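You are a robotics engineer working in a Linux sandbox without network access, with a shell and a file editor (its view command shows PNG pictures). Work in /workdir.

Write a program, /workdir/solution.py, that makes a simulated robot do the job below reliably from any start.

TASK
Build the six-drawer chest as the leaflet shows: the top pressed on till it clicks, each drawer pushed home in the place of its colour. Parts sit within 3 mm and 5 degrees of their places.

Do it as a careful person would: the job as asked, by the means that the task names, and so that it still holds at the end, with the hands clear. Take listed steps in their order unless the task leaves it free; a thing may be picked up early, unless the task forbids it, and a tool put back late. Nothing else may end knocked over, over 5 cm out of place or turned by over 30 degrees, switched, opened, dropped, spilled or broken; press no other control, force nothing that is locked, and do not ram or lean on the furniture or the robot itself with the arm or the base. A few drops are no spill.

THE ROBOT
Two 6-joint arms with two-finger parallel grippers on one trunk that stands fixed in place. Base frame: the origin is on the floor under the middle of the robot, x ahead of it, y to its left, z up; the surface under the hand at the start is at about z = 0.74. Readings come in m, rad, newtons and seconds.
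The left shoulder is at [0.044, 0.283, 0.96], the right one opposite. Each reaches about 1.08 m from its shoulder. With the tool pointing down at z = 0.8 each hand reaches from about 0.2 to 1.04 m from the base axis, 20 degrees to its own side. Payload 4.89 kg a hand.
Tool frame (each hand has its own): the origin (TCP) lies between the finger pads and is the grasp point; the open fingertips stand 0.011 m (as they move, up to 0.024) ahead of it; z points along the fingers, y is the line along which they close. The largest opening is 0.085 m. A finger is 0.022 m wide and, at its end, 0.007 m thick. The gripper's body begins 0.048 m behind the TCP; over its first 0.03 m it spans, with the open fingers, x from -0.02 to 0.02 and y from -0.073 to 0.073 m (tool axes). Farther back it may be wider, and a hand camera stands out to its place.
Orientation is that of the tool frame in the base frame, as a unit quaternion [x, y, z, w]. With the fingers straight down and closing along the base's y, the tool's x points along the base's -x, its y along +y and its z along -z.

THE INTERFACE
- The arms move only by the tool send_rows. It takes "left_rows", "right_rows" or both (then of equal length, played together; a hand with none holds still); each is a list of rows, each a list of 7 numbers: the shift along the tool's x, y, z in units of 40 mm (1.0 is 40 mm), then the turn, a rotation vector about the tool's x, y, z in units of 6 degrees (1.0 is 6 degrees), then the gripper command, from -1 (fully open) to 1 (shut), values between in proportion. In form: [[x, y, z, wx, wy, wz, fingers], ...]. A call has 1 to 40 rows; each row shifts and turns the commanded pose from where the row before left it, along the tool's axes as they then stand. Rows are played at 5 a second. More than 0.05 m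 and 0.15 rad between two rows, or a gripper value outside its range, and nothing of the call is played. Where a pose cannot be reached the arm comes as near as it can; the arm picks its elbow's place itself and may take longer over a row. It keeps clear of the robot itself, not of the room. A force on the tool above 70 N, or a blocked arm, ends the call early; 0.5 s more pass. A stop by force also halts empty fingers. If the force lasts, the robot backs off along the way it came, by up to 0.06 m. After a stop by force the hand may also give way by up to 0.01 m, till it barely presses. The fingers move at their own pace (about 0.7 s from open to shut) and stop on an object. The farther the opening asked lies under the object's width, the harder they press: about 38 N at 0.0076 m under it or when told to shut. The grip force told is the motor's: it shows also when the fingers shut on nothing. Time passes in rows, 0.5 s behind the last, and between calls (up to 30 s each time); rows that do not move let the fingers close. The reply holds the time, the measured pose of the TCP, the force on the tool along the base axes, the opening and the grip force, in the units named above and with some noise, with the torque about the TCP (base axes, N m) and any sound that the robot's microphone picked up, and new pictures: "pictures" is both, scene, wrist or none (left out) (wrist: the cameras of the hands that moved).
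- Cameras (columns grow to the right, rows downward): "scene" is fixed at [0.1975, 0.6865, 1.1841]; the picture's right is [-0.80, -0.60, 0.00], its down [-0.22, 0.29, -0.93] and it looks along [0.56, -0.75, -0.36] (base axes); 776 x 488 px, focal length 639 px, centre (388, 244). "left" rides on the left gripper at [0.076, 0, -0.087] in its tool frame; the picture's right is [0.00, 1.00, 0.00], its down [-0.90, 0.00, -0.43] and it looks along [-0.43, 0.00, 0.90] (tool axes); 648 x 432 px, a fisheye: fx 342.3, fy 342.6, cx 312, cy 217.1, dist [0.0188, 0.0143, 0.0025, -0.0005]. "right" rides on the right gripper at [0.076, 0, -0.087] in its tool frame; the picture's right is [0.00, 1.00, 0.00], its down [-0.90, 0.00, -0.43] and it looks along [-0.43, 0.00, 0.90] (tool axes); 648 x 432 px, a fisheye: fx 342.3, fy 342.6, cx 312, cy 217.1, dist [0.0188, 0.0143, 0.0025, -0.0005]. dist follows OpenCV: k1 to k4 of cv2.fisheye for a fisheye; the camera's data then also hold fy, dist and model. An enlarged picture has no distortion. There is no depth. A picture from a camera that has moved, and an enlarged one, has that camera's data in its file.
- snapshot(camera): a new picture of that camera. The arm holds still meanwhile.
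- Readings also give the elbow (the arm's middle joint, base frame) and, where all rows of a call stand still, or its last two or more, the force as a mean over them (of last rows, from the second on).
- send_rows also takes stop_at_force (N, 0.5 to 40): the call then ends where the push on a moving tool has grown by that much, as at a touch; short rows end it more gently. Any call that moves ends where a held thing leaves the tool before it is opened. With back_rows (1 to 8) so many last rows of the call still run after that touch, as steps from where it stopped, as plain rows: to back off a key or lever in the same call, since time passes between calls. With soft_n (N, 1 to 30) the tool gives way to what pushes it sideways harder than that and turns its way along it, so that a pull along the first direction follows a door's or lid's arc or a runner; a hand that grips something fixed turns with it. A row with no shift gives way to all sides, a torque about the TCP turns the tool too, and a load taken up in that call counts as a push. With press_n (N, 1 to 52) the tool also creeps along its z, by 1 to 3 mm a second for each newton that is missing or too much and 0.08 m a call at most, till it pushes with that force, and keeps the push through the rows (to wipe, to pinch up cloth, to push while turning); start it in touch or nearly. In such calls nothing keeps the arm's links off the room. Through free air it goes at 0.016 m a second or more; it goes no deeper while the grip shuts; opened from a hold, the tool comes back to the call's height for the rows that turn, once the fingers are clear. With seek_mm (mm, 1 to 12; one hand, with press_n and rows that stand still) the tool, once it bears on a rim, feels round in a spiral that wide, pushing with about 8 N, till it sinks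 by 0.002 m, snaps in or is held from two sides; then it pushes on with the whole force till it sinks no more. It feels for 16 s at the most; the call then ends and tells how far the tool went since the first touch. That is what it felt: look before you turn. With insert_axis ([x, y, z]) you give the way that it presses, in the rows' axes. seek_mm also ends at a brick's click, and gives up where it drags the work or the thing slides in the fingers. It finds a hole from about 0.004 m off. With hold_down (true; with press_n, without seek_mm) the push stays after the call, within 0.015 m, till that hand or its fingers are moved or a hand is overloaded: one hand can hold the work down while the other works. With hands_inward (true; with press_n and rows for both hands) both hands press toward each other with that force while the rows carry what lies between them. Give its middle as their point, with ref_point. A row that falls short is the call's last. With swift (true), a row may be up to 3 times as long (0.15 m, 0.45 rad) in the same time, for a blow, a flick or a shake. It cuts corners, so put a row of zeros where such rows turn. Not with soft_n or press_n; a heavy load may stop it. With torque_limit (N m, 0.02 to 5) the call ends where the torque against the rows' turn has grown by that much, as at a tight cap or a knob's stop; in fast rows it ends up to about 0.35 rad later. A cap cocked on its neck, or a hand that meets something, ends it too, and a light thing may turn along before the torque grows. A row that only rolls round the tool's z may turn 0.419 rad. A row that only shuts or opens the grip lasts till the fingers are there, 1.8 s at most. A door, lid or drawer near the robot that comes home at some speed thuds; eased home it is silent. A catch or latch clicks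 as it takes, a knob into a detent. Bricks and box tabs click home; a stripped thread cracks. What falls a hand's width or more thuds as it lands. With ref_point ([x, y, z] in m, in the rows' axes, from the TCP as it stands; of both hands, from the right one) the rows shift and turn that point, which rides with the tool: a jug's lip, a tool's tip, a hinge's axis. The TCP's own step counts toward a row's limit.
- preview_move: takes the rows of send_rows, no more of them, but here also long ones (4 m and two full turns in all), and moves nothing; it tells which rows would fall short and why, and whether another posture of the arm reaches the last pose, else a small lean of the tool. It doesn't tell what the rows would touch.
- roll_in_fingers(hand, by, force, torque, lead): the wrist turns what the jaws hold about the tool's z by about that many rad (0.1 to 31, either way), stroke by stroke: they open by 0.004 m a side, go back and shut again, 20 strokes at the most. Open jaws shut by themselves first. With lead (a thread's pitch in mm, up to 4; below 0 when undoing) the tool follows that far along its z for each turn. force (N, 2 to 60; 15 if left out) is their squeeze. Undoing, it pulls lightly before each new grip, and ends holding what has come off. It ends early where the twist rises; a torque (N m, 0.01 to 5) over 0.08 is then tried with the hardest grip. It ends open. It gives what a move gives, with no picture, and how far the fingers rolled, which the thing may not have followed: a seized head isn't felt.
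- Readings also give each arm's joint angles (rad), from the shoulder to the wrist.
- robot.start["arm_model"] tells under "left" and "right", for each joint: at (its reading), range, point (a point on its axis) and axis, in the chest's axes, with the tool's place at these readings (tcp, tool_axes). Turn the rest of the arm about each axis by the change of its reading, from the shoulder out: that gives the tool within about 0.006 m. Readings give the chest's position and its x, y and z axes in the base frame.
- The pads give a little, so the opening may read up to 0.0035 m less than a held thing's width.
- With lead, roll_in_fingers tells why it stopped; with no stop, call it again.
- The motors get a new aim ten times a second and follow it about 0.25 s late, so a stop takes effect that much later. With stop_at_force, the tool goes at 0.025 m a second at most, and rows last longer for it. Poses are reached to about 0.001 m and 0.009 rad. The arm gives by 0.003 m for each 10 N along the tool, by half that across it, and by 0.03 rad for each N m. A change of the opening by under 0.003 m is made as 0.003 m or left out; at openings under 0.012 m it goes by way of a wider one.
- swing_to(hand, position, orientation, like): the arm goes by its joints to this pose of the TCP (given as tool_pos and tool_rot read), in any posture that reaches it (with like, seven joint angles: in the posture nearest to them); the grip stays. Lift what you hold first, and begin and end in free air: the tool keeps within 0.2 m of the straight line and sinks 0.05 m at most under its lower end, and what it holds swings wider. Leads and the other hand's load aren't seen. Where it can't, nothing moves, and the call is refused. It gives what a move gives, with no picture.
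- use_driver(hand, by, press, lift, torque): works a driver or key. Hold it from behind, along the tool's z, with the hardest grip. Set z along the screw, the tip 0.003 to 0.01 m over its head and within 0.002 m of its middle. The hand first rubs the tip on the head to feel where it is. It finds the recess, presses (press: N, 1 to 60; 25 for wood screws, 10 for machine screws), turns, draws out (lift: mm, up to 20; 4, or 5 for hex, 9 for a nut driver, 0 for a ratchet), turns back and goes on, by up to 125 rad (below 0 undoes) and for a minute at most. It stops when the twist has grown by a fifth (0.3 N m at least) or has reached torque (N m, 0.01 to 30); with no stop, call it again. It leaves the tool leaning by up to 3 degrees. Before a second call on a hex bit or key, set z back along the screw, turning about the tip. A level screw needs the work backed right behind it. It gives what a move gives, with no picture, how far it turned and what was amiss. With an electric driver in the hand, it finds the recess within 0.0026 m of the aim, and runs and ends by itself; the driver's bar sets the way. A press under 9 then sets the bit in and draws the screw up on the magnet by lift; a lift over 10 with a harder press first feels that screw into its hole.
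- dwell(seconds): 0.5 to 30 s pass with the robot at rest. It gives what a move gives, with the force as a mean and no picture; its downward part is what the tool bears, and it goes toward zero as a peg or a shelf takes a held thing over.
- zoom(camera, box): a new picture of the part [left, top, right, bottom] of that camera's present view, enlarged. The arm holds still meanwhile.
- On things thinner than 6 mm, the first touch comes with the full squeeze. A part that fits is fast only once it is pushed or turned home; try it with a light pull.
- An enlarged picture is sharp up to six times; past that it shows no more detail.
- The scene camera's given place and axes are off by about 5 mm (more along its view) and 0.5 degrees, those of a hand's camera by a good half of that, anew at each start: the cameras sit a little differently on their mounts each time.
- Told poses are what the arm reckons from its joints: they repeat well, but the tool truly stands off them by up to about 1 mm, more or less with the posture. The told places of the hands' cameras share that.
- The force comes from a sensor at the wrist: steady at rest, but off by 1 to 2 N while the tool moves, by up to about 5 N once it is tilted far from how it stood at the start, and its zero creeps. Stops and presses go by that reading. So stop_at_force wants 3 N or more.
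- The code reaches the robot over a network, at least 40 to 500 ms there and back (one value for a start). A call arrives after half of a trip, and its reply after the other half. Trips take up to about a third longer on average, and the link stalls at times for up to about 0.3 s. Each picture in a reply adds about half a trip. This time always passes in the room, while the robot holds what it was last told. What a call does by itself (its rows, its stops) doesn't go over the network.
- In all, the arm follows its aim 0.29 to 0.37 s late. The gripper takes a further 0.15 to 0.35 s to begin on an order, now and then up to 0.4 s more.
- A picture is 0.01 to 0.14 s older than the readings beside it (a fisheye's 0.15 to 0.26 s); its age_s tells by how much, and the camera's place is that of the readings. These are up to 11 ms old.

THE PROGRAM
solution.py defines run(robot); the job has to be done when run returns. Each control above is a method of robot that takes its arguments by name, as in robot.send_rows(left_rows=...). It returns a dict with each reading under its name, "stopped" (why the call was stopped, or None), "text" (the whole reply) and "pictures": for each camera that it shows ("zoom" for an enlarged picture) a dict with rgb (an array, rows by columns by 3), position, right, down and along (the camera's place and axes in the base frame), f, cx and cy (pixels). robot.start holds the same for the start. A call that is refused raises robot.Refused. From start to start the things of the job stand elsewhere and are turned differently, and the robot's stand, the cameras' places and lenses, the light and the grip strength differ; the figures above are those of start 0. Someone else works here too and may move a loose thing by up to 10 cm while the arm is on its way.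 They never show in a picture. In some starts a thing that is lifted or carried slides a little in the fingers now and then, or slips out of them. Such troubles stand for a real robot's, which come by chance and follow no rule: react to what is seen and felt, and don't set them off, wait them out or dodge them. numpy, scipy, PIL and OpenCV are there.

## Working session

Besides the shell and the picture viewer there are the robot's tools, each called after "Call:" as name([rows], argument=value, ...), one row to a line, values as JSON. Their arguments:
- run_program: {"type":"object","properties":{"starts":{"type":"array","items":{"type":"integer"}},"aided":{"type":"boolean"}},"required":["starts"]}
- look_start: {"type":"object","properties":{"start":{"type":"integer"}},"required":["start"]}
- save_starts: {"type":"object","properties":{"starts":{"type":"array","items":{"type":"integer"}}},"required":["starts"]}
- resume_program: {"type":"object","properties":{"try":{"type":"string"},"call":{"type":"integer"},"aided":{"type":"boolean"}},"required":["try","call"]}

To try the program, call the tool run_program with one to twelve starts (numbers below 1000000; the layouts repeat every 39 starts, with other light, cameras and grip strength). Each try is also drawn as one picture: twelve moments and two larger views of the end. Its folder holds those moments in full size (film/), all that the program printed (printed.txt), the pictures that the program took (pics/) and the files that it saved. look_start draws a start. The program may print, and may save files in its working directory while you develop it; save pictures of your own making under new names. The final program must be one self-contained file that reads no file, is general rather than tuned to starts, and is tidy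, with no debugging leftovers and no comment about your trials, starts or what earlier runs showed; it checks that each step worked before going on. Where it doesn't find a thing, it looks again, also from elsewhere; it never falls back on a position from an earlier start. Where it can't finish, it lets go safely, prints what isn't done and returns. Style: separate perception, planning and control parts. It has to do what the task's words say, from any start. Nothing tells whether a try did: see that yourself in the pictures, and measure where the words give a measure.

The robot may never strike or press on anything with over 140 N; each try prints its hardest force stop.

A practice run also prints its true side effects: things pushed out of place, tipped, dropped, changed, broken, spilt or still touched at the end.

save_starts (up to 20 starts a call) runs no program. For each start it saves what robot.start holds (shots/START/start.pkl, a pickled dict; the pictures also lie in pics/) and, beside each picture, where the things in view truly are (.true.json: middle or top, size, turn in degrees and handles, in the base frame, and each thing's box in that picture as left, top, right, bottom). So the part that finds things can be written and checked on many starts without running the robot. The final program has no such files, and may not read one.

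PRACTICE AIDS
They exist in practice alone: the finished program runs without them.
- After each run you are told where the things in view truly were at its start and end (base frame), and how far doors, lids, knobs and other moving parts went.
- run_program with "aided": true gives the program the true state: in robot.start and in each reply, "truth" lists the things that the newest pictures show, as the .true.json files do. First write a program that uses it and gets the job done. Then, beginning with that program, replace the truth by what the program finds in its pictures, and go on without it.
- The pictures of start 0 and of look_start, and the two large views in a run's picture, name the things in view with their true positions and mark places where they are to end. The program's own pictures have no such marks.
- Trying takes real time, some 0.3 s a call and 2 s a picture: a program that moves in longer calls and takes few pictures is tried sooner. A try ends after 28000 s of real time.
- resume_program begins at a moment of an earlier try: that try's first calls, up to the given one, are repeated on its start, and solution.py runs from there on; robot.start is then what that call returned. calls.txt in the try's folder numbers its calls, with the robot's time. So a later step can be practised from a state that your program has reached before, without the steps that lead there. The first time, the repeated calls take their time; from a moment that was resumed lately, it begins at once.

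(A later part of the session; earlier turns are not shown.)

Call:
run_program(starts=[0,2,3,4,6,7,9,10,11,14,16,18])

```text
start 0: the program ran to its end; ended at 558 s after 268 calls; force stops 0; side effects: none; picture: runs/031_start0/film.png
truly, at the start (base frame, m): ribbed upright middle [0.85, 0.09, 0.811], turned -90.0 degrees; ribbed upright middle [0.85, 0.152, 0.811], turned -90.0 degrees; ribbed upright middle [0.85, 0.214, 0.811], turned -90.0 degrees; back sheet middle [0.83, 0.291, 0.811], turned 0.0 degrees; chest shelf middle [0.672, 0.052, 0.763], turned -90.0 degrees; chest shelf middle [0.672, 0.138, 0.763], turned -90.0 degrees; chest shelf middle [0.672, 0.224, 0.763], turned -90.0 degrees; chest shelf middle [0.672, 0.31, 0.763], turned -90.0 degrees; small yellow drawer middle [0.849, -0.312, 0.77], turned -90.0 degrees; small blue drawer middle [0.679, -0.22, 0.77], turned -90.0 degrees; small blue drawer middle [0.644, -0.493, 0.77], turned -84.0 degrees; small red drawer middle [0.849, -0.22, 0.77], turned -90.0 degrees; small red drawer middle [0.679, -0.404, 0.77], turned -90.0 degrees; small yellow drawer middle [0.679, -0.312, 0.77], turned -90.0 degrees; chest top middle [0.661, -0.07, 0.77], turned -90.0 degrees; chest frame middle [0.816, -0.07, 0.821], turned -90.0 degrees
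truly, at the end (base frame, m): ribbed upright middle [1.042, 0.02, 0.749], turned -6.0 degrees; ribbed upright middle [0.816, -0.137, 0.821], turned -90.0 degrees; ribbed upright middle [0.816, -0.071, 0.821], turned -90.0 degrees; back sheet middle [0.83, 0.291, 0.811], turned 0.0 degrees; chest shelf middle [0.672, 0.052, 0.763], turned -90.0 degrees; chest shelf middle [0.672, 0.138, 0.763], turned -90.0 degrees; chest shelf middle [0.672, 0.224, 0.763], turned -90.0 degrees; chest shelf middle [0.672, 0.31, 0.763], turned -90.0 degrees; small yellow drawer middle [0.849, -0.312, 0.77], turned -90.0 degrees; small blue drawer middle [0.679, -0.22, 0.77], turned -90.0 degrees; small blue drawer middle [0.644, -0.493, 0.77], turned -84.0 degrees; small red drawer middle [0.849, -0.22, 0.77], turned -90.0 degrees; small red drawer middle [0.679, -0.404, 0.77], turned -90.0 degrees; small yellow drawer middle [0.679, -0.312, 0.77], turned -90.0 degrees; chest top middle [0.661, -0.07, 0.77], turned -90.0 degrees
the right upright: the upright slipped out of the left hand
the left upright: no hand can take the part where it lies and bring it to its place
the left upright: no hand can take the part where it lies and bring it to its place
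the left upright: no hand can take the part where it lies and bring it to its place
the left upright: no hand can take the part where it lies and bring it to its place
the left upright: no hand can take the part where it lies and bring it to its place
the left upright: no hand can take the part where it lies and bring it to its place
Stopping: the left upright did not go in
Not done: the left upright, the back sheet, the top

start 2: the program ran to its end; ended at 628 s after 273 calls; force stops 0; side effects: none; picture: runs/031_start2/film.png
truly, at the start (base frame, m): ribbed upright middle [0.9, 0.14, 0.811], turned -90.0 degrees; ribbed upright middle [0.9, 0.202, 0.811], turned -90.0 degrees; ribbed upright middle [0.9, 0.264, 0.811], turned -90.0 degrees; back sheet middle [0.88, 0.341, 0.811], turned 0.0 degrees; chest shelf middle [0.722, 0.102, 0.763], turned -90.0 degrees; chest shelf middle [0.722, 0.188, 0.763], turned -90.0 degrees; chest shelf middle [0.722, 0.274, 0.763], turned -90.0 degrees; chest shelf middle [0.722, 0.36, 0.763], turned -90.0 degrees; small yellow drawer middle [0.899, -0.262, 0.77], turned -90.0 degrees; small blue drawer middle [0.729, -0.17, 0.77], turned -90.0 degrees; small blue drawer middle [0.908, -0.417, 0.77], turned -81.0 degrees; small red drawer middle [0.899, -0.17, 0.77], turned -90.0 degrees; small red drawer middle [0.687, -0.414, 0.77], turned -76.0 degrees; small yellow drawer middle [0.729, -0.262, 0.77], turned -90.0 degrees; chest top middle [0.711, -0.02, 0.77], turned -90.0 degrees
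truly, at the end (base frame, m): ribbed upright middle [0.866, -0.086, 0.821], turned -90.0 degrees; ribbed upright middle [0.866, -0.021, 0.821], turned -90.0 degrees; ribbed upright middle [0.866, 0.046, 0.821], turned -90.0 degrees; back sheet middle [0.784, 0.232, 0.768], turned -37.0 degrees; chest shelf middle [0.722, 0.102, 0.763], turned -90.0 degrees; chest shelf middle [0.722, 0.188, 0.763], turned -90.0 degrees; chest shelf middle [0.72, 0.271, 0.763], turned -90.0 degrees; chest shelf middle [0.722, 0.36, 0.763], turned -90.0 degrees; small yellow drawer middle [0.899, -0.262, 0.77], turned -90.0 degrees; small blue drawer middle [0.729, -0.17, 0.77], turned -90.0 degrees; small blue drawer middle [0.908, -0.417, 0.77], turned -81.0 degrees; small red drawer middle [0.899, -0.17, 0.77], turned -90.0 degrees; small red drawer middle [0.687, -0.414, 0.77], turned -76.0 degrees; small yellow drawer middle [0.729, -0.262, 0.77], turned -90.0 degrees; chest top middle [0.711, -0.02, 0.77], turned -90.0 degrees
the left upright: the upright slipped out of the left hand
the back sheet: the back sheet slipped out of the left hand
the back sheet: no hand can take the part where it lies and bring it to its place
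the back sheet: no hand can take the part where it lies and bring it to its place
the back sheet: no hand can take the part where it lies and bring it to its place
the back sheet: no hand can take the part where it lies and bring it to its place
the back sheet: no hand can take the part where it lies and bring it to its place
Stopping: the back sheet did not go in
Not done: the back sheet, the top

start 3: the program ran to its end; ended at 760 s after 354 calls; force stops 0; side effects: none; picture: runs/031_start3/film.png
truly, at the start (base frame, m): ribbed upright middle [0.9, 0.14, 0.811], turned -90.0 degrees; ribbed upright middle [0.9, 0.202, 0.811], turned -90.0 degrees; ribbed upright middle [0.9, 0.264, 0.811], turned -90.0 degrees; back sheet middle [0.88, 0.341, 0.811], turned 0.0 degrees; chest shelf middle [0.722, 0.102, 0.763], turned -90.0 degrees; chest shelf middle [0.722, 0.188, 0.763], turned -90.0 degrees; chest shelf middle [0.722, 0.274, 0.763], turned -90.0 degrees; chest shelf middle [0.722, 0.36, 0.763], turned -90.0 degrees; small yellow drawer middle [0.899, -0.262, 0.77], turned -90.0 degrees; small blue drawer middle [0.729, -0.17, 0.77], turned -90.0 degrees; small blue drawer middle [0.921, -0.379, 0.77], turned -147.0 degrees; small red drawer middle [0.899, -0.17, 0.77], turned -90.0 degrees; small red drawer middle [0.699, -0.376, 0.77], turned 174.0 degrees; small yellow drawer middle [0.697, -0.257, 0.77], turned -90.0 degrees; chest top middle [0.711, -0.02, 0.77], turned -90.0 degrees; chest kit board middle [0.805, -0.02, 0.758], turned -90.0 degrees
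truly, at the end (base frame, m): ribbed upright middle [0.866, -0.086, 0.821], turned -90.0 degrees; ribbed upright middle [0.866, -0.02, 0.821], turned -90.0 degrees; ribbed upright middle [0.866, 0.045, 0.821], turned -90.0 degrees; back sheet middle [0.922, -0.02, 0.821], turned -90.0 degrees; chest shelf middle [0.722, 0.102, 0.763], turned -90.0 degrees; chest shelf middle [0.722, 0.188, 0.763], turned -90.0 degrees; chest shelf middle [0.722, 0.274, 0.763], turned -90.0 degrees; chest shelf middle [0.722, 0.36, 0.763], turned -90.0 degrees; small yellow drawer middle [0.899, -0.262, 0.77], turned -90.0 degrees; small blue drawer middle [0.729, -0.17, 0.77], turned -90.0 degrees; small blue drawer middle [0.921, -0.379, 0.77], turned -147.0 degrees; small red drawer middle [0.899, -0.17, 0.77], turned -90.0 degrees; small red drawer middle [0.699, -0.376, 0.77], turned 174.0 degrees; small yellow drawer middle [0.697, -0.257, 0.77], turned -90.0 degrees; chest top middle [0.867, -0.02, 0.9], turned -90.0 degrees
the right upright: the upright slipped out of the left hand
the back sheet: the back sheet slipped out of the right hand
the top: the top slipped out of the right hand at its place
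the top: the top is not seen in its place
The chest is built.

start 4: the program ran to its end; ended at 644 s after 262 calls; force stops 0; side effects: none; picture: runs/031_start4/film.png
truly, at the start (base frame, m): ribbed upright middle [0.9, 0.14, 0.811], turned -90.0 degrees; ribbed upright middle [0.9, 0.202, 0.811], turned -90.0 degrees; ribbed upright middle [0.9, 0.264, 0.811], turned -90.0 degrees; back sheet middle [0.88, 0.341, 0.811], turned 0.0 degrees; chest shelf middle [0.722, 0.102, 0.763], turned -90.0 degrees; chest shelf middle [0.722, 0.188, 0.763], turned -90.0 degrees; chest shelf middle [0.722, 0.274, 0.763], turned -90.0 degrees; chest shelf middle [0.722, 0.36, 0.763], turned -90.0 degrees; small yellow drawer middle [0.899, -0.262, 0.77], turned -90.0 degrees; small blue drawer middle [0.729, -0.17, 0.77], turned -90.0 degrees; small blue drawer middle [0.899, -0.354, 0.77], turned -90.0 degrees; small red drawer middle [0.899, -0.17, 0.77], turned -90.0 degrees; small red drawer middle [0.767, -0.387, 0.77], turned 2.0 degrees; small yellow drawer middle [0.664, -0.285, 0.77], turned -161.0 degrees; chest top middle [0.711, -0.02, 0.77], turned -90.0 degrees; chest kit board middle [0.805, -0.02, 0.758], turned -90.0 degrees
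truly, at the end (base frame, m): ribbed upright middle [0.866, -0.087, 0.821], turned -90.0 degrees; ribbed upright middle [0.866, -0.021, 0.821], turned -90.0 degrees; ribbed upright middle [0.866, 0.045, 0.821], turned -90.0 degrees; back sheet middle [0.692, 0.295, 0.768], turned 98.0 degrees; chest shelf middle [0.722, 0.102, 0.763], turned -90.0 degrees; chest shelf middle [0.723, 0.187, 0.763], turned -89.0 degrees; chest shelf middle [0.722, 0.276, 0.763], turned -88.0 degrees; chest shelf middle [0.722, 0.36, 0.763], turned -90.0 degrees; small yellow drawer middle [0.899, -0.262, 0.77], turned -90.0 degrees; small blue drawer middle [0.729, -0.17, 0.77], turned -90.0 degrees; small blue drawer middle [0.899, -0.354, 0.77], turned -90.0 degrees; small red drawer middle [0.899, -0.17, 0.77], turned -90.0 degrees; small red drawer middle [0.767, -0.387, 0.77], turned 2.0 degrees; small yellow drawer middle [0.664, -0.285, 0.77], turned -161.0 degrees; chest top middle [0.711, -0.02, 0.77], turned -90.0 degrees
the middle upright: the upright slipped out of the left hand
the back sheet: the back sheet slipped out of the left hand
the back sheet: no hand can take the part where it lies and bring it to its place
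the back sheet: no hand can take the part where it lies and bring it to its place
the back sheet: no hand can take the part where it lies and bring it to its place
the back sheet: no hand can take the part where it lies and bring it to its place
the back sheet: no hand can take the part where it lies and bring it to its place
Stopping: the back sheet did not go in
Not done: the back sheet, the top

start 6: the program did not end by itself; ended at 330 s after 160 calls; force stops 0; side effects: none; picture: runs/031_start6/film.png
truly, at the start (base frame, m): ribbed upright middle [0.85, 0.14, 0.811], turned -90.0 degrees; ribbed upright middle [0.85, 0.202, 0.811], turned -90.0 degrees; ribbed upright middle [0.85, 0.264, 0.811], turned -90.0 degrees; back sheet middle [0.83, 0.341, 0.811], turned 0.0 degrees; chest shelf middle [0.672, 0.102, 0.763], turned -90.0 degrees; chest shelf middle [0.672, 0.188, 0.763], turned -90.0 degrees; chest shelf middle [0.672, 0.274, 0.763], turned -90.0 degrees; chest shelf middle [0.672, 0.36, 0.763], turned -90.0 degrees; small yellow drawer middle [0.828, -0.256, 0.77], turned -88.0 degrees; small blue drawer middle [0.679, -0.17, 0.77], turned -90.0 degrees; small blue drawer middle [0.8, -0.43, 0.77], turned 46.0 degrees; small red drawer middle [0.849, -0.17, 0.77], turned -90.0 degrees; small red drawer middle [0.645, -0.386, 0.77], turned -28.0 degrees; small yellow drawer middle [0.679, -0.262, 0.77], turned -90.0 degrees; chest top middle [0.661, -0.02, 0.77], turned -90.0 degrees
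truly, at the end (base frame, m): ribbed upright middle [1.01, 0.053, 0.749], turned 150.0 degrees; ribbed upright middle [0.85, 0.202, 0.811], turned -90.0 degrees; ribbed upright middle [0.85, 0.264, 0.811], turned -90.0 degrees; back sheet middle [0.83, 0.341, 0.811], turned 0.0 degrees; chest shelf middle [0.672, 0.102, 0.763], turned -90.0 degrees; chest shelf middle [0.672, 0.188, 0.763], turned -90.0 degrees; chest shelf middle [0.672, 0.274, 0.763], turned -90.0 degrees; chest shelf middle [0.672, 0.36, 0.763], turned -90.0 degrees; small yellow drawer middle [0.828, -0.256, 0.77], turned -88.0 degrees; small blue drawer middle [0.679, -0.17, 0.77], turned -90.0 degrees; small blue drawer middle [0.8, -0.43, 0.77], turned 46.0 degrees; small red drawer middle [0.849, -0.17, 0.77], turned -90.0 degrees; small red drawer middle [0.645, -0.386, 0.77], turned -28.0 degrees; small yellow drawer middle [0.679, -0.262, 0.77], turned -90.0 degrees; chest top middle [0.661, -0.02, 0.77], turned -90.0 degrees
the right upright: the upright slipped out of the left hand

start 7: the program ran to its end; ended at 1153 s after 561 calls; force stops 0; side effects: none; picture: runs/031_start7/film.png
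truly, at the start (base frame, m): ribbed upright middle [0.9, 0.09, 0.811], turned -90.0 degrees; ribbed upright middle [0.9, 0.152, 0.811], turned -90.0 degrees; ribbed upright middle [0.9, 0.214, 0.811], turned -90.0 degrees; back sheet middle [0.88, 0.291, 0.811], turned 0.0 degrees; chest shelf middle [0.722, 0.052, 0.763], turned -90.0 degrees; chest shelf middle [0.722, 0.138, 0.763], turned -90.0 degrees; chest shelf middle [0.722, 0.224, 0.763], turned -90.0 degrees; chest shelf middle [0.722, 0.31, 0.763], turned -90.0 degrees; small yellow drawer middle [0.899, -0.312, 0.77], turned -90.0 degrees; small blue drawer middle [0.729, -0.22, 0.77], turned -90.0 degrees; small blue drawer middle [0.9, -0.448, 0.77], turned -111.0 degrees; small red drawer middle [0.899, -0.22, 0.77], turned -90.0 degrees; small red drawer middle [0.671, -0.451, 0.77], turned 43.0 degrees; small yellow drawer middle [0.68, -0.327, 0.77], turned 89.0 degrees; chest top middle [0.711, -0.07, 0.77], turned -90.0 degrees
truly, at the end (base frame, m): ribbed upright middle [0.866, -0.136, 0.821], turned -90.0 degrees; ribbed upright middle [0.866, -0.071, 0.821], turned -90.0 degrees; ribbed upright middle [0.866, -0.004, 0.821], turned -90.0 degrees; back sheet middle [0.921, -0.07, 0.821], turned -90.0 degrees; chest shelf middle [0.722, 0.052, 0.763], turned -90.0 degrees; chest shelf middle [0.722, 0.138, 0.763], turned -90.0 degrees; chest shelf middle [0.722, 0.224, 0.763], turned -90.0 degrees; chest shelf middle [0.722, 0.31, 0.763], turned -90.0 degrees; small yellow drawer middle [0.899, -0.312, 0.77], turned -90.0 degrees; small blue drawer middle [0.729, -0.22, 0.77], turned -90.0 degrees; small blue drawer middle [0.9, -0.448, 0.77], turned -111.0 degrees; small red drawer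 middle [0.899, -0.22, 0.77], turned -90.0 degrees; small red drawer middle [0.671, -0.451, 0.77], turned 43.0 degrees; small yellow drawer middle [0.68, -0.327, 0.77], turned 89.0 degrees; chest top middle [0.867, -0.07, 0.9], turned -90.0 degrees
the middle upright: the upright slipped out of the left hand
the back sheet: the back sheet slipped out of the right hand
the back sheet: the back sheet does not go into its grooves
the top: the top slipped out of the right hand at its place
The chest is built.

start 9: the program ran to its end; ended at 724 s after 312 calls; force stops 0; side effects: none; picture: runs/031_start9/film.png
truly, at the start (base frame, m): ribbed upright middle [0.9, 0.14, 0.811], turned -90.0 degrees; ribbed upright middle [0.9, 0.202, 0.811], turned -90.0 degrees; ribbed upright middle [0.9, 0.264, 0.811], turned -90.0 degrees; back sheet middle [0.88, 0.341, 0.811], turned 0.0 degrees; chest shelf middle [0.722, 0.102, 0.763], turned -90.0 degrees; chest shelf middle [0.722, 0.188, 0.763], turned -90.0 degrees; chest shelf middle [0.722, 0.274, 0.763], turned -90.0 degrees; chest shelf middle [0.722, 0.36, 0.763], turned -90.0 degrees; small yellow drawer middle [0.899, -0.262, 0.77], turned -90.0 degrees; small blue drawer middle [0.729, -0.17, 0.77], turned -90.0 degrees; small blue drawer middle [0.901, -0.423, 0.77], turned 56.0 degrees; small red drawer middle [0.899, -0.17, 0.77], turned -90.0 degrees; small red drawer middle [0.742, -0.429, 0.77], turned -120.0 degrees; small yellow drawer middle [0.729, -0.262, 0.77], turned -90.0 degrees; chest top middle [0.711, -0.02, 0.77], turned -90.0 degrees
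truly, at the end (base frame, m): ribbed upright middle [0.865, -0.087, 0.821], turned -90.0 degrees; ribbed upright middle [0.865, -0.021, 0.821], turned -90.0 degrees; ribbed upright middle [0.865, 0.046, 0.821], turned -90.0 degrees; back sheet middle [0.901, -0.046, 0.883], turned -86.0 degrees; chest shelf middle [0.722, 0.102, 0.763], turned -90.0 degrees; chest shelf middle [0.722, 0.188, 0.763], turned -90.0 degrees; chest shelf middle [0.722, 0.274, 0.763], turned -90.0 degrees; chest shelf middle [0.722, 0.36, 0.763], turned -90.0 degrees; small yellow drawer middle [0.899, -0.262, 0.77], turned -90.0 degrees; small blue drawer middle [0.729, -0.17, 0.77], turned -90.0 degrees; small blue drawer middle [0.901, -0.423, 0.77], turned 56.0 degrees; small red drawer middle [0.899, -0.17, 0.77], turned -90.0 degrees; small red drawer middle [0.742, -0.429, 0.77], turned -120.0 degrees; small yellow drawer middle [0.729, -0.262, 0.77], turned -90.0 degrees; chest top middle [0.711, -0.02, 0.77], turned -90.0 degrees
the right upright: the upright slipped out of the left hand
the back sheet: the back sheet slipped out of the right hand
the back sheet: no hand can take the part where it lies and bring it to its place
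the back sheet: no hand can take the part where it lies and bring it to its place
the back sheet: no hand can take the part where it lies and bring it to its place
the back sheet: no hand can take the part where it lies and bring it to its place
the back sheet: no hand can take the part where it lies and bring it to its place
Stopping: the back sheet did not go in
Not done: the back sheet, the top

start 10: the program ran to its end; ended at 1379 s after 472 calls; force stops 0; side effects: none; picture: runs/031_start10/film.png
truly, at the start (base frame, m): ribbed upright middle [0.9, 0.09, 0.811], turned -90.0 degrees; ribbed upright middle [0.9, 0.152, 0.811], turned -90.0 degrees; ribbed upright middle [0.9, 0.214, 0.811], turned -90.0 degrees; back sheet middle [0.88, 0.291, 0.811], turned 0.0 degrees; chest shelf middle [0.722, 0.052, 0.763], turned -90.0 degrees; chest shelf middle [0.722, 0.138, 0.763], turned -90.0 degrees; chest shelf middle [0.722, 0.224, 0.763], turned -90.0 degrees; chest shelf middle [0.722, 0.31, 0.763], turned -90.0 degrees; small yellow drawer middle [0.9, -0.362, 0.77], turned -76.0 degrees; small blue drawer middle [0.729, -0.22, 0.77], turned -90.0 degrees; small blue drawer middle [0.886, -0.498, 0.77], turned -100.0 degrees; small red drawer middle [0.899, -0.22, 0.77], turned -90.0 degrees; small red drawer middle [0.718, -0.421, 0.77], turned 115.0 degrees; small yellow drawer middle [0.729, -0.312, 0.77], turned -90.0 degrees; chest top middle [0.711, -0.07, 0.77], turned -90.0 degrees
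truly, at the end (base frame, m): ribbed upright middle [0.866, -0.136, 0.821], turned -90.0 degrees; ribbed upright middle [1.112, 0.077, 0.749], turned -146.0 degrees; ribbed upright middle [0.866, -0.071, 0.821], turned -90.0 degrees; back sheet middle [0.88, 0.291, 0.811], turned 0.0 degrees; chest shelf middle [0.722, 0.052, 0.763], turned -90.0 degrees; chest shelf middle [0.722, 0.138, 0.763], turned -90.0 degrees; chest shelf middle [0.722, 0.224, 0.763], turned -90.0 degrees; chest shelf middle [0.722, 0.31, 0.763], turned -90.0 degrees; small yellow drawer middle [0.9, -0.362, 0.77], turned -76.0 degrees; small blue drawer middle [0.729, -0.22, 0.77], turned -90.0 degrees; small blue drawer middle [0.886, -0.498, 0.77], turned -100.0 degrees; small red drawer middle [0.899, -0.22, 0.77], turned -90.0 degrees; small red drawer middle [0.718, -0.421, 0.77], turned 115.0 degrees; small yellow drawer middle [0.729, -0.312, 0.77], turned -90.0 degrees; chest top middle [0.711, -0.07, 0.77], turned -90.0 degrees
the middle upright: the upright slipped out of the left hand
Not seen: upright
the left upright: the part for it is not to be seen
Not seen: upright
the left upright: the part for it is not to be seen
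Not seen: upright
the left upright: the part for it is not to be seen
Not seen: upright
the left upright: the part for it is not to be seen
Not seen: upright
the left upright: the part for it is not to be seen
Not seen: upright
the left upright: the part for it is not to be seen
Stopping: the left upright did not go in
Not done: the left upright, the back sheet, the top

start 11: the program ran to its end; ended at 1776 s after 677 calls; force stops 0; side effects: none; picture: runs/031_start11/film.png
truly, at the start (base frame, m): ribbed upright middle [0.85, 0.04, 0.811], turned -90.0 degrees; ribbed upright middle [0.85, 0.102, 0.811], turned -90.0 degrees; ribbed upright middle [0.85, 0.164, 0.811], turned -90.0 degrees; back sheet middle [0.83, 0.241, 0.811], turned 0.0 degrees; chest shelf middle [0.672, 0.002, 0.763], turned -90.0 degrees; chest shelf middle [0.672, 0.088, 0.763], turned -90.0 degrees; chest shelf middle [0.672, 0.174, 0.763], turned -90.0 degrees; chest shelf middle [0.672, 0.26, 0.763], turned -90.0 degrees; small yellow drawer middle [0.849, -0.362, 0.77], turned -90.0 degrees; small blue drawer middle [0.679, -0.27, 0.77], turned -90.0 degrees; small blue drawer middle [0.85, -0.515, 0.77], turned -123.0 degrees; small red drawer middle [0.86, -0.262, 0.77], turned 100.0 degrees; small red drawer middle [0.686, -0.491, 0.77], turned -60.0 degrees; small yellow drawer middle [0.655, -0.365, 0.77], turned -96.0 degrees; chest top middle [0.661, -0.12, 0.77], turned -90.0 degrees; chest frame middle [0.816, -0.12, 0.821], turned -90.0 degrees
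truly, at the end (base frame, m): ribbed upright middle [0.815, -0.186, 0.821], turned -90.0 degrees; ribbed upright middle [0.816, -0.12, 0.821], turned -90.0 degrees; ribbed upright middle [0.99, 0.219, 0.749], turned 36.0 degrees; back sheet middle [0.83, 0.241, 0.811], turned 0.0 degrees; chest shelf middle [0.672, 0.002, 0.763], turned -90.0 degrees; chest shelf middle [0.672, 0.088, 0.763], turned -90.0 degrees; chest shelf middle [0.672, 0.174, 0.763], turned -90.0 degrees; chest shelf middle [0.672, 0.26, 0.763], turned -90.0 degrees; small yellow drawer middle [0.849, -0.362, 0.77], turned -90.0 degrees; small blue drawer middle [0.679, -0.27, 0.77], turned -90.0 degrees; small blue drawer middle [0.85, -0.515, 0.77], turned -123.0 degrees; small red drawer middle [0.86, -0.262, 0.77], turned 100.0 degrees; small red drawer middle [0.686, -0.491, 0.77], turned -60.0 degrees; small yellow drawer middle [0.655, -0.365, 0.77], turned -96.0 degrees; chest top middle [0.661, -0.12, 0.77], turned -90.0 degrees
the left upright: the upright slipped out of the left hand
Not seen: upright
the left upright: the part for it is not to be seen
Not seen: upright
the left upright: the part for it is not to be seen
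Not seen: upright
the left upright: the part for it is not to be seen
Not seen: upright
the left upright: the part for it is not to be seen
Not seen: upright
the left upright: the part for it is not to be seen
Stopping: the left upright did not go in
Not done: the left upright, the back sheet, the top

start 14: the program ran to its end; ended at 460 s after 202 calls; force stops 0; side effects: none; picture: runs/031_start14/film.png
truly, at the start (base frame, m): ribbed upright middle [0.85, 0.09, 0.811], turned -90.0 degrees; ribbed upright middle [0.85, 0.152, 0.811], turned -90.0 degrees; ribbed upright middle [0.85, 0.214, 0.811], turned -90.0 degrees; back sheet middle [0.83, 0.291, 0.811], turned 0.0 degrees; chest shelf middle [0.672, 0.052, 0.763], turned -90.0 degrees; chest shelf middle [0.672, 0.138, 0.763], turned -90.0 degrees; chest shelf middle [0.672, 0.224, 0.763], turned -90.0 degrees; chest shelf middle [0.672, 0.31, 0.763], turned -90.0 degrees; small yellow drawer middle [0.849, -0.312, 0.77], turned -90.0 degrees; small blue drawer middle [0.679, -0.22, 0.77], turned -90.0 degrees; small blue drawer middle [0.876, -0.446, 0.77], turned 12.0 degrees; small red drawer middle [0.849, -0.22, 0.77], turned -90.0 degrees; small red drawer middle [0.673, -0.437, 0.77], turned 92.0 degrees; small yellow drawer middle [0.648, -0.357, 0.77], turned 90.0 degrees; chest top middle [0.661, -0.07, 0.77], turned -90.0 degrees; chest kit board middle [0.755, -0.07, 0.758], turned -90.0 degrees
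truly, at the end (base frame, m): ribbed upright middle [0.816, -0.136, 0.821], turned -90.0 degrees; ribbed upright middle [0.816, -0.07, 0.821], turned -90.0 degrees; ribbed upright middle [0.968, -0.006, 0.755], turned 159.0 degrees; back sheet middle [0.83, 0.291, 0.811], turned 0.0 degrees; chest shelf middle [0.672, 0.052, 0.763], turned -90.0 degrees; chest shelf middle [0.672, 0.138, 0.763], turned -90.0 degrees; chest shelf middle [0.672, 0.224, 0.763], turned -90.0 degrees; chest shelf middle [0.672, 0.31, 0.763], turned -90.0 degrees; small yellow drawer middle [0.849, -0.312, 0.77], turned -90.0 degrees; small blue drawer middle [0.679, -0.22, 0.77], turned -90.0 degrees; small blue drawer middle [0.876, -0.446, 0.77], turned 12.0 degrees; small red drawer middle [0.849, -0.22, 0.77], turned -90.0 degrees; small red drawer middle [0.673, -0.437, 0.77], turned 92.0 degrees; small yellow drawer middle [0.648, -0.357, 0.77], turned 90.0 degrees; chest top middle [0.661, -0.07, 0.77], turned -90.0 degrees
the left upright: the upright slipped out of the left hand
the left upright: no hand can take the part where it lies and bring it to its place
the left upright: no hand can take the part where it lies and bring it to its place
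the left upright: no hand can take the part where it lies and bring it to its place
the left upright: no hand can take the part where it lies and bring it to its place
the left upright: no hand can take the part where it lies and bring it to its place
Stopping: the left upright did not go in
Not done: the left upright, the back sheet, the top

start 16: the program ran to its end; ended at 1988 s after 796 calls; force stops 0; side effects: none; picture: runs/031_start16/film.png
truly, at the start (base frame, m): ribbed upright middle [0.85, -0.01, 0.811], turned -90.0 degrees; ribbed upright middle [0.85, 0.052, 0.811], turned -90.0 degrees; ribbed upright middle [0.85, 0.114, 0.811], turned -90.0 degrees; back sheet middle [0.83, 0.191, 0.811], turned 0.0 degrees; chest shelf middle [0.672, -0.048, 0.763], turned -90.0 degrees; chest shelf middle [0.672, 0.038, 0.763], turned -90.0 degrees; chest shelf middle [0.672, 0.124, 0.763], turned -90.0 degrees; chest shelf middle [0.672, 0.21, 0.763], turned -90.0 degrees; small yellow drawer middle [0.849, -0.412, 0.77], turned -90.0 degrees; small blue drawer middle [0.7, -0.31, 0.77], turned -83.0 degrees; small blue drawer middle [0.827, -0.539, 0.77], turned 141.0 degrees; small red drawer middle [0.849, -0.32, 0.77], turned -90.0 degrees; small red drawer middle [0.693, -0.565, 0.77], turned 180.0 degrees; small yellow drawer middle [0.679, -0.412, 0.77], turned -90.0 degrees; chest top middle [0.661, -0.17, 0.77], turned -90.0 degrees; chest frame middle [0.816, -0.17, 0.821], turned -90.0 degrees
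truly, at the end (base frame, m): ribbed upright middle [0.816, -0.237, 0.821], turned -90.0 degrees; ribbed upright middle [1.024, -0.066, 0.749], turned 151.0 degrees; ribbed upright middle [0.816, -0.171, 0.821], turned -90.0 degrees; back sheet middle [0.83, 0.191, 0.811], turned 0.0 degrees; chest shelf middle [0.672, -0.048, 0.763], turned -90.0 degrees; chest shelf middle [0.672, 0.038, 0.763], turned -90.0 degrees; chest shelf middle [0.672, 0.124, 0.763], turned -90.0 degrees; chest shelf middle [0.672, 0.21, 0.763], turned -90.0 degrees; small yellow drawer middle [0.849, -0.412, 0.77], turned -90.0 degrees; small blue drawer middle [0.7, -0.31, 0.77], turned -83.0 degrees; small blue drawer middle [0.827, -0.539, 0.77], turned 141.0 degrees; small red drawer middle [0.849, -0.32, 0.77], turned -90.0 degrees; small red drawer middle [0.693, -0.565, 0.77], turned 180.0 degrees; small yellow drawer middle [0.679, -0.412, 0.77], turned -90.0 degrees; chest top middle [0.661, -0.17, 0.77], turned -90.0 degrees
the middle upright: the upright slipped out of the left hand
Not seen: upright
the left upright: the part for it is not to be seen
Not seen: upright
the left upright: the part for it is not to be seen
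Not seen: upright
the left upright: the part for it is not to be seen
Not seen: upright
the left upright: the part for it is not to be seen
Not seen: upright
the left upright: the part for it is not to be seen
Not seen: upright
the left upright: the part for it is not to be seen
Stopping: the left upright did not go in
Not done: the left upright, the back sheet, the top

start 18: the program ran to its end; ended at 1759 s after 661 calls; force stops 0; side effects: none; picture: runs/031_start18/film.png
truly, at the start (base frame, m): ribbed upright middle [0.85, 0.04, 0.811], turned -90.0 degrees; ribbed upright middle [0.85, 0.102, 0.811], turned -90.0 degrees; ribbed upright middle [0.85, 0.164, 0.811], turned -90.0 degrees; back sheet middle [0.83, 0.241, 0.811], turned 0.0 degrees; chest shelf middle [0.672, 0.002, 0.763], turned -90.0 degrees; chest shelf middle [0.672, 0.088, 0.763], turned -90.0 degrees; chest shelf middle [0.672, 0.174, 0.763], turned -90.0 degrees; chest shelf middle [0.672, 0.26, 0.763], turned -90.0 degrees; small yellow drawer middle [0.849, -0.362, 0.77], turned -90.0 degrees; small blue drawer middle [0.629, -0.269, 0.77], turned -71.0 degrees; small blue drawer middle [0.874, -0.518, 0.77], turned -36.0 degrees; small red drawer middle [0.849, -0.27, 0.77], turned -90.0 degrees; small red drawer middle [0.73, -0.522, 0.77], turned 139.0 degrees; small yellow drawer middle [0.679, -0.362, 0.77], turned -90.0 degrees; chest top middle [0.661, -0.12, 0.77], turned -90.0 degrees; chest kit board middle [0.755, -0.12, 0.758], turned -90.0 degrees
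truly, at the end (base frame, m): ribbed upright middle [0.816, -0.187, 0.821], turned -90.0 degrees; ribbed upright middle [0.816, -0.12, 0.821], turned -90.0 degrees; ribbed upright middle [0.816, -0.055, 0.821], turned -90.0 degrees; back sheet middle [0.686, 0.028, 0.768], turned -49.0 degrees; chest shelf middle [0.666, -0.003, 0.763], turned -92.0 degrees; chest shelf middle [0.675, 0.077, 0.763], turned -91.0 degrees; chest shelf middle [0.672, 0.174, 0.763], turned -90.0 degrees; chest shelf middle [0.672, 0.26, 0.763], turned -90.0 degrees; small yellow drawer middle [0.849, -0.362, 0.77], turned -90.0 degrees; small blue drawer middle [0.629, -0.269, 0.77], turned -71.0 degrees; small blue drawer middle [0.874, -0.518, 0.77], turned -36.0 degrees; small red drawer middle [0.849, -0.27, 0.77], turned -90.0 degrees; small red drawer middle [0.73, -0.522, 0.77], turned 139.0 degrees; small yellow drawer middle [0.679, -0.362, 0.77], turned -90.0 degrees; chest top middle [0.661, -0.12, 0.77], turned -90.0 degrees
the right upright: the upright slipped out of the right hand
the back sheet: the back sheet slipped out of the left hand
the back sheet: no hand can take the part where it lies and bring it to its place
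the back sheet: no hand can take the part where it lies and bring it to its place
the back sheet: no hand can take the part where it lies and bring it to its place
the back sheet: no hand can take the part where it lies and bring it to its place
the back sheet: no hand can take the part where it lies and bring it to its place
Stopping: the back sheet did not go in
Not done: the back sheet, the top
```

```bash
cd /workdir; tail -25 runs/031_start6/log.txt | cut -c1-220; cat runs/031_start6/printed.txt; tail -3 runs/031_start6/calls.txt; for s in 0 2 3 4 6 7 9 10 11 14 16 18; do echo "== $s"; grep -h "DROPPED\|^\[ *[0-9]*\] fallen" runs/031_start$s/log.txt | cut -c1-160 | head -8; done
```

```text
[ 456]   fallen? upright (949.53 46.32 748.54 | -89.25 -0.07 -84.13) 0.66 True
[ 458]   fallen? upright (989.73 50.54 749.38 | -90.99 -0.04 -84.10) 0.53 True
[ 460]   fallen? upright (949.60 46.30 748.61 | 89.26 0.07 95.87) 0.66 True
[ 460]   fallen? upright (850.89 263.00 871.19 | 179.75 0.17 -179.99) 0.79 False
[ 462]   fallen? upright (949.53 46.32 748.54 | -89.25 -0.07 -84.13) 0.66 True
[ 463]   fallen? upright (989.72 50.54 749.39 | -90.99 -0.04 -84.10) 0.53 True
[ 465]   fallen? upright (949.56 46.32 748.57 | -89.26 -0.07 -84.13) 0.66 True
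[ 465]   fallen? upright (850.85 201.98 711.05 | 0.08 0.14 0.08) 0.49 False
[ 466]   fallen? upright (849.49 263.72 753.56 | -4.19 2.73 -176.26) 0.43 False
[ 467]   fallen? upright (949.41 46.29 748.64 | -89.28 -0.08 -84.13) 0.66 True
[ 467]   fallen? upright (847.00 259.58 799.11 | -1.10 0.72 -177.19) 0.38 False
[ 514]   way up (949.54 46.24 748.89 | -89.22 -0.10 -84.14) 0.61 2939 1075
[ 515]   way up (1064.90 58.41 757.11 | 97.18 0.67 -83.65) 0.44 2232 1248
[ 515]   way up (1064.86 58.40 757.15 | -97.16 -0.68 96.35) 0.44 2246 1234
[ 515]   way up (949.54 46.24 748.89 | 89.22 0.10 95.86) 0.61 2939 1075
[ 515] fallen upright 0.61 (132.07 66.38 -2.81 | -89.22 -0.10 -84.13) 5
[ 552]   way up (949.62 46.17 748.93 | -89.21 -0.11 -84.16) 0.6 2930 1084
[ 553]   way up (1064.72 58.26 757.45 | 97.18 0.77 -83.60) 0.44 2180 1300
[ 553]   way up (1064.73 58.26 757.43 | -97.19 -0.73 96.38) 0.44 2177 1303
[ 553]   way up (949.62 46.17 748.93 | 89.21 0.11 95.84) 0.6 2931 1083
[ 553] fallen upright 0.6 (132.15 66.31 -2.77 | -89.21 -0.11 -84.14) 5
[ 587]     resting fits [0.28]
[ 587]   candidate upright (854.96 137.73 751.16 | -1.37 -0.25 -1.34) 0.28
[ 587] found []
[ 587] found []
the right upright: the upright slipped out of the left hand
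158 327.7 s zoom
159 329.6 s send_rows
160 329.7 s zoom
== 0
[ 234] DROPPED upright 13 17 (814.67 -135.76 901.72 | -0.16 -2.19 -0.05)
[ 368] fallen upright 0.83 (173.84 59.94 -3.27 | -90.04 -0.13 -60.08) 3
== 2
[ 392] DROPPED upright 2 17 (895.36 236.63 926.09 | -0.05 0.09 0.04)
[ 533] fallen upright 0.88 (80.15 284.82 -0.51 | -0.00 0.01 0.76) 6
[ 647] DROPPED back sheet 8 29 (805.81 213.30 921.10 | 1.25 9.49 -37.38)
[ 879] fallen back sheet 0.88 (-47.20 298.93 8.69 | 84.29 6.75 -37.27) 6
== 3
[ 226] DROPPED upright 5 17 (882.16 27.70 926.03 | 0.09 -0.07 0.46)
[ 604] DROPPED back sheet 13 17 (922.13 -20.64 902.46 | 0.14 1.26 -89.89)
[ 828] fallen back sheet 0.36 (-147.82 437.14 -26.12 | 73.58 -6.56 -2.09) 6
[ 971] fallen back sheet 0.89 (55.98 -35.22 101.32 | 0.20 -34.93 -90.01) 6
[1146] DROPPED top 6 15 (840.47 -20.29 926.57 | -0.07 0.06 -0.42)
== 4
[ 366] DROPPED upright 4 17 (887.20 118.01 925.55 | 0.19 -0.27 0.61)
[ 623] DROPPED back sheet 13 29 (759.47 118.23 921.55 | -1.13 7.73 -63.53)
[ 860] fallen back sheet 0.92 (-116.38 323.58 15.78 | 89.81 -0.05 -81.81) 6
== 6
[ 197] DROPPED upright 6 17 (828.79 -0.37 927.59 | 0.08 -0.79 0.19)
[ 339] fallen upright 0.61 (132.43 66.44 -3.09 | -89.24 -0.06 -84.13) 6
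[ 393] fallen upright 0.6 (132.48 66.43 -2.86 | -89.24 -0.09 -84.11) 6
[ 515] fallen upright 0.61 (132.07 66.38 -2.81 | -89.22 -0.10 -84.13) 5
[ 553] fallen upright 0.6 (132.15 66.31 -2.77 | -89.21 -0.11 -84.14) 5
== 7
[ 309] DROPPED upright 14 17 (864.28 -69.32 901.77 | -0.01 -1.97 0.05)
[ 450] fallen upright 0.3 (-10.04 -69.90 56.20 | 0.14 0.09 0.26) 6
[ 547] fallen upright 0.93 (30.03 0.11 117.16 | 6.84 -43.97 -4.81) 6
[ 898] DROPPED back sheet 1 3 (921.14 -67.99 886.61 | -0.15 1.53 -90.32)
[1058] fallen back sheet 0.56 (-85.56 243.74 1.95 | -89.81 -0.10 90.16) 6
[1110] fallen back sheet 0.35 (-85.28 247.22 -2.16 | -89.44 -11.92 90.06) 6
[1233] fallen back sheet 0.96 (55.41 35.66 101.21 | 0.94 -35.57 89.65) 6
[1762] DROPPED top 13 15 (866.50 -69.26 905.74 | -0.29 0.12 -0.41)
== 9
[ 236] DROPPED upright 9 17 (863.38 -86.43 926.13 | 0.09 -1.94 -0.02)
[ 367] fallen upright 0.9 (41.60 32.94 52.20 | 90.02 -57.09 -89.56) 6
[ 895] DROPPED back sheet 9 16 (920.23 -20.38 930.10 | -0.37 1.27 -89.83)
[1062] fallen back sheet 0.89 (-23.49 -29.46 129.58 | -88.54 -0.14 -86.75) 6
== 10
[ 291] DROPPED upright 4 17 (886.40 70.07 924.81 | 0.59 0.10 0.30)
[ 398] fallen upright 0.0 (183.83 153.08 -3.46 | 88.76 0.12 84.15) 0
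[ 398] fallen upright 0.0 (183.84 153.15 -3.46 | 88.76 0.11 84.16) 0
[ 444] fallen upright 0.0 (183.59 153.19 -3.53 | 88.68 0.25 84.00) 0
[ 444] fallen upright 0.0 (183.28 153.16 -3.19 | 88.72 0.25 84.00) 0
[ 501] fallen upright 0.0 (183.16 153.00 -2.90 | 88.75 0.25 84.02) 0
[ 501] fallen upright 0.0 (183.26 153.00 -3.00 | 88.74 0.24 84.02) 0
[ 701] fallen upright 0.0 (183.57 153.02 -2.99 | 88.72 0.08 84.14) 0
== 11
[ 416] DROPPED upright 4 17 (835.76 82.73 925.89 | 0.35 0.10 0.23)
[ 513] fallen upright 0.59 (113.72 342.47 -3.12 | 88.91 0.06 87.08) 3
[ 535] fallen upright 0.6 (112.89 342.64 -3.22 | 88.94 0.04 87.07) 3
[ 751] fallen upright 0.54 (113.24 342.64 -3.70 | 88.36 0.26 87.00) 3
[ 776] fallen upright 0.53 (113.44 342.67 -4.02 | 88.35 0.21 87.00) 3
[1067] fallen upright 0.54 (113.39 342.42 -4.02 | 88.37 0.22 86.99) 3
[1090] fallen upright 0.59 (112.90 342.43 -3.03 | 88.95 0.06 87.09) 3
[1254] fallen upright 0.6 (113.05 342.53 -3.07 | 88.88 0.10 87.03) 3
== 14
[ 395] DROPPED upright 8 17 (818.59 21.91 925.10 | 0.00 -1.30 0.33)
[ 517] fallen upright 0.85 (121.18 113.79 10.32 | 96.96 5.38 31.90) 6
== 16
[ 332] DROPPED upright 6 17 (826.77 -85.74 927.04 | 0.44 -0.51 0.08)
[ 459] fallen upright 0.68 (158.48 139.44 -1.48 | 89.07 0.91 52.94) 3
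[ 482] fallen upright 0.67 (158.46 139.37 -1.66 | 89.08 0.93 52.93) 3
[ 567] fallen upright 0.68 (158.50 139.32 -1.49 | 89.07 0.91 52.94) 3
[ 590] fallen upright 0.67 (158.61 139.33 -1.38 | 89.06 0.90 52.94) 3
[ 832] fallen upright 0.67 (158.52 139.34 -1.64 | 89.10 0.91 52.94) 3
[ 859] fallen upright 0.68 (158.59 139.42 -1.54 | 89.07 0.91 52.93) 3
[1267] fallen upright 0.68 (158.55 139.54 -1.55 | 89.10 0.89 52.96) 3
== 18
[ 237] DROPPED upright 7 17 (824.90 -129.64 926.25 | 0.06 -1.38 0.01)
[ 390] fallen shelf 0.84 (-93.36 -52.99 -0.05 | 179.93 -0.15 -179.84) 6
[ 448] fallen shelf 0.61 (-190.01 33.03 0.61 | 5.63 0.92 -89.85) 6
[ 492] fallen shelf 0.46 (-190.01 33.68 -0.59 | 6.18 -0.12 -89.98) 6
[ 721] fallen shelf 0.56 (-190.27 -81.18 -0.62 | 178.46 -1.38 90.05) 6
[ 779] fallen shelf 0.82 (-190.09 33.40 -0.98 | 3.26 0.15 -89.91) 6
[ 936] fallen upright 0.87 (-68.84 220.65 25.16 | 92.46 2.53 -34.64) 6
[1376] DROPPED back sheet 13 20 (665.89 13.98 845.72 | -0.76 0.91 -86.07)
```

```bash
cd /workdir && for d in runs/0{1[5-9],2[0-9],30}_*; do if ! grep -q "PLAN" $d/log.txt 2>/dev/null; then grep -h -B1 "TROUBLE.*slipped\|slipped out" $d/log.txt 2>/dev/null | grep -v "^--" | tr '\n' ' ' | sed 's/err.*\?gap//' | awk -v d=$d 'NF{print d, $0}' | cut -c1-60 >/dev/null; grep -h "slipped" $d/printed.txt | sed "s|^|$d |"; fi; done | sed 's/.*: the //; s/ slipped.*//; s/red //; s/blue //; s/yellow //' | sort | uniq -c; for d in runs/0{1[5-9],2[0-9],30}_*; do if ! grep -q "PLAN" $d/log.txt 2>/dev/null; then echo $d; fi; done | sed 's/_start.*//' | uniq -c
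```

```text
      1 back sheet
     28 drawer
      1 runs/016_start1 22 the shelf
      1 runs/016_start10 25 the upright
      1 runs/016_start11 18 the upright
      1 runs/016_start3 16 the shelf
      1 runs/016_start3 6 the upright
      1 runs/016_start4 12 the upright
      1 runs/016_start4 16 the shelf
      1 runs/016_start4 17 the top
      1 runs/016_start4 18 the upright
     14 shelf
      1 top
      5 upright
     12 runs/015
      7 runs/016
     10 runs/017
      2 runs/019
      1 runs/020
      1 runs/021
      1 runs/022
      1 runs/023
     12 runs/024
      9 runs/025
      6 runs/026
      4 runs/027
     10 runs/028
     10 runs/029
      9 runs/030
```

```bash
cd /workdir && free -m; nproc; cat /sys/fs/cgroup/memory.max /sys/fs/cgroup/memory.events /sys/fs/cgroup/memory.peak 2>/dev/null; dmesg 2>/dev/null | tail -5; cat dev/replay.py dev/lib.py; ls runs/031_start6 | tail -12; ls runs/031_start6/pics | tail -4; df -h /workdir | tail -1
```

```text
               total        used        free      shared  buff/cache   available
Mem:            3984         381        3498          13         354        3603
Swap:              0           0           0
2
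"""offline replay of the fits of a (non-resumed) run"""
exec(open('/workdir/dev/lib.py').read())
import re, os
def load_state(run,n):
    st=pickle.load(open(f'/workdir/runs/{run}/state_{n:04d}.pkl','rb'))
    sc=Scene(); bodies=[Body(SHAPES()[a],p,c,s) for a,p,c,s in st['bodies']]
    sc.frame,sc.parts,sc.colours,sc.datum=bodies[0],bodies[1:],st['colours'],st['datum']
    sc.leaflet=Boxes(*st['leaflet']); cams={}
    for h,v in st['arms'].items(): cams[h]=FakeCam(); cams[h].mount_error=v[2]
    return sc,cams,st,bodies
def zoom_map(run):
    calls=[int(l.split()[0]) for l in open(f'/workdir/runs/{run}/calls.txt') if l.strip().endswith('zoom')]
    files=sorted(zooms(run),key=lambda f:int(os.path.basename(f).split('_')[0]))
    return dict(zip(calls[-len(files):],files))
def events(run):
    """(kind, name, step title, [(call, hand, gap)], previous checkpoint, next 'placed' checkpoint, line)"""
    lines=open(f'/workdir/runs/{run}/log.txt').read().split('\n'); out=[]; n=0; gap={}; hand=None; title=None; prev=None
    zs=zoom_map(run)
    for i,l in enumerate(lines):
        m=re.search(r'#(\d+) t=\d+ (\w+) .* gap ([\d.]+)',l)
        if m: n=int(m[1]); hand=m[2]; gap[hand]=float(m[3]); continue
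        m=re.search(r'CHECKPOINT call (\d+)',l)
        if m: prev=int(m[1])
        m=re.search(r'STEP (the .*) (\w+)$',l)
        if m: title=m[1]
        m=re.search(r'\]   (seat|gauge|still there) ([a-z ]+) [\d.]+',l)
        if m:
            calls=[]
            while n+1 in zs and (not calls or m[1]=='gauge'): n+=1; calls.append(n)
            nxt=next((int(re.search(r'call (\d+)',k)[1]) for k in lines[i:] if 'CHECKPOINT' in k and 'placed' in k),None)
            out.append(dict(kind=m[1],name=m[2],title=title,calls=calls,gap=dict(gap),hand=hand,prev=prev,next=nxt,line=l))
    return out
def views_of(run,e,cams,holder=None):
    zs=zoom_map(run); first=holder or e['hand']; hands=[first,'left' if first=='right' else 'right']
    vs=[loadv(zs[c],cams[h],e['gap'].get(h,85)) for c,h in zip(e['calls'],hands)]
    B=Boxes.joined(v.blockers for v in vs)
    for v in vs: v.blockers=B
    return vs
def held_by(st): return next(h for h,v in st['arms'].items() if v[3] is not None)
"""offline access to the program's parts"""
import glob, json, sys, pickle, time
for _f in sorted(glob.glob('/workdir/src/p[0-9]_*.py'))+['/workdir/src/dbg.py']:
    exec(compile(open(_f).read(), _f, 'exec'))
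np.set_printoptions(precision=2, suppress=True, linewidth=160)
class FakeCam:
    def __init__(s, c=None):
        s.mount_error = np.eye(4) if c is None else pose(np.array(c[:3])*1000) @ turn(*np.degrees(c[3:]))
ON_TOOL = pose((76,0,-87), Rotation.from_matrix(np.array([[0,1,0],[-.9026,0,-.4305],[-.4305,0,.9026]]).T).as_matrix())
def loadv(path, cam, gap=85):
    d = json.load(open(path.replace('.png', '.json'))); d['rgb'] = cv2.imread(path)[:, :, ::-1].copy()
    v = View(d, cam, None); v.tool = v.told @ inverse(ON_TOOL); v.blockers = gripper_boxes(gap).at(v.tool); return v
def tile(ims, cols, out='/tmp/m.png', size=None):
    if size: ims=[cv2.resize(i,(size,size*i.shape[0]//i.shape[1]),interpolation=cv2.INTER_AREA) for i in ims]
    h=max(i.shape[0] for i in ims); w=max(i.shape[1] for i in ims)
    ims=[cv2.copyMakeBorder(i,0,h-i.shape[0]+3,0,w-i.shape[1]+3,cv2.BORDER_CONSTANT) for i in ims]
    while len(ims)%cols: ims.append(ims[0]*0)
    cv2.imwrite(out,np.vstack([np.hstack(ims[i:i+cols]) for i in range(0,len(ims),cols)]))
def debug_print(*a): print(*a)
def zooms(run): return sorted(glob.glob(f'/workdir/runs/{run}/pics/*_zoom.png'))
d004_fallen_upright.jpg
d005_fallen_upright.jpg
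d006_fallen_upright.jpg
film
film.png
log.txt
pics
printed.txt
solution.py
state_0053.pkl
state_0061.pkl
state_0064.pkl
189_zoom.json
189_zoom.png
191_zoom.json
191_zoom.png
/dev/vda        252G  9.7G   72G  12% /
```

```bash
cd /workdir && for d in runs/0{1[57],19,2[0-9],30}_*; do if ! grep -q "PLAN" $d/log.txt 2>/dev/null; then if grep -q "the \(upright\|back sheet\|top\) slipped" $d/printed.txt; then echo "== $d"; grep -h -B1 -A0 "TROUBLE the \(upright\|back sheet\|top\) slipped" $d/log.txt | cut -c1-130 | head -2; grep -h "^\[ *[0-9]*\] fallen" $d/log.txt | head -2 | cut -c1-120; tail -1 $d/printed.txt | cut -c1-100; fi; fi; done; for s in 3 4 10 11; do grep -h "upright" runs/016_start$s/printed.txt | cut -c1-200 | head -5; done
```

```text
== runs/015_start11
[ 450]     #127 t=302 left [784.6 241.9 928.8] err [0. 0. 0.] [0. 0. 0.] F [-0.3 -1.   3. ] T [0.17, 0.31, 0.09] gap 0.0 | stopped
[ 450] TROUBLE the back sheet slipped out of the left hand
The chest is built.
== runs/024_start50
[ 347]     #49 t=116 right [851.7  40.3 920.4] err [0. 0. 0.] [0. 0. 0.] F [0.7 1.4 0.2] T [-0.17, 0.04, -0.13] gap 0.0 | stopped 
[ 347] TROUBLE the upright slipped out of the right hand
[1202] fallen shelf 0.99 (-200.50 294.90 11.43 | -0.13 -0.01 -0.17) 6
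[1615] fallen shelf 0.94 (-144.98 33.62 4.32 | 0.04 -24.04 -0.13) 6
Not done: the upper left shelf, the upper right shelf, the bottom left drawer, the bottom right draw
== runs/025_start42
[ 180]     #48 t=91 left [901.5 140.2 920. ] err [0. 0. 0.] [0. 0. 0.] F [-1.  -1.7  2.2] T [0.2, 0.07, 0.14] gap 0.0 | stopped in
[ 180] TROUBLE the upright slipped out of the left hand
[ 524] fallen upright 0.9 (-65.05 156.15 12.93 | 82.70 -11.78 60.51) 6
[ 656] fallen upright 0.88 (-52.46 160.45 12.57 | 82.43 -10.95 52.14) 6
The chest is built.
== runs/028_start83
[ 396]     #122 t=258 left [901.3 263.4 919.7] err [0. 0. 0.] [0. 0. 0.] F [ 0.9  0.2 -1. ] T [-0.05, -0.06, -0.06] gap 0.0 | stop
[ 396] TROUBLE the upright slipped out of the left hand
The chest is built.
== runs/029_start87
[ 670]     #183 t=436 right [708.  -20.3 843.8] err [0. 0. 0.] [0. 0. 0.] F [-0.5 -0.8 -0.5] T [0.15, -0.06, -0.01] gap 0.0 | stop
[ 670] TROUBLE the top slipped out of the right hand
The chest is built.
== runs/029_start93
[ 275]     #87 t=174 left [902.3 201.3 919.8] err [0. 0. 0.] [0. 0. 0.] F [ 0.  -0.9  0.4] T [0.07, -0.04, 0.07] gap 0.0 | stopped
[ 275] TROUBLE the upright slipped out of the left hand
The chest is built.
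6 the upright slipped out of the left hand [ 36. 159.  55.]
12 the upright slipped out of the left hand [ 33. 282.  54.]
18 the upright slipped out of the left hand [ 44. 283.  52.]
25 the upright slipped out of the left hand [ -1.  66. 150.]
Not seen so far: upright
Not seen so far: upright
Not seen so far: upright
Not seen so far: upright
18 the upright slipped out of the left hand [ 19. 163. 174.]
Not seen so far: upright
Not seen so far: upright
Not seen so far: upright
Not seen so far: upright
```

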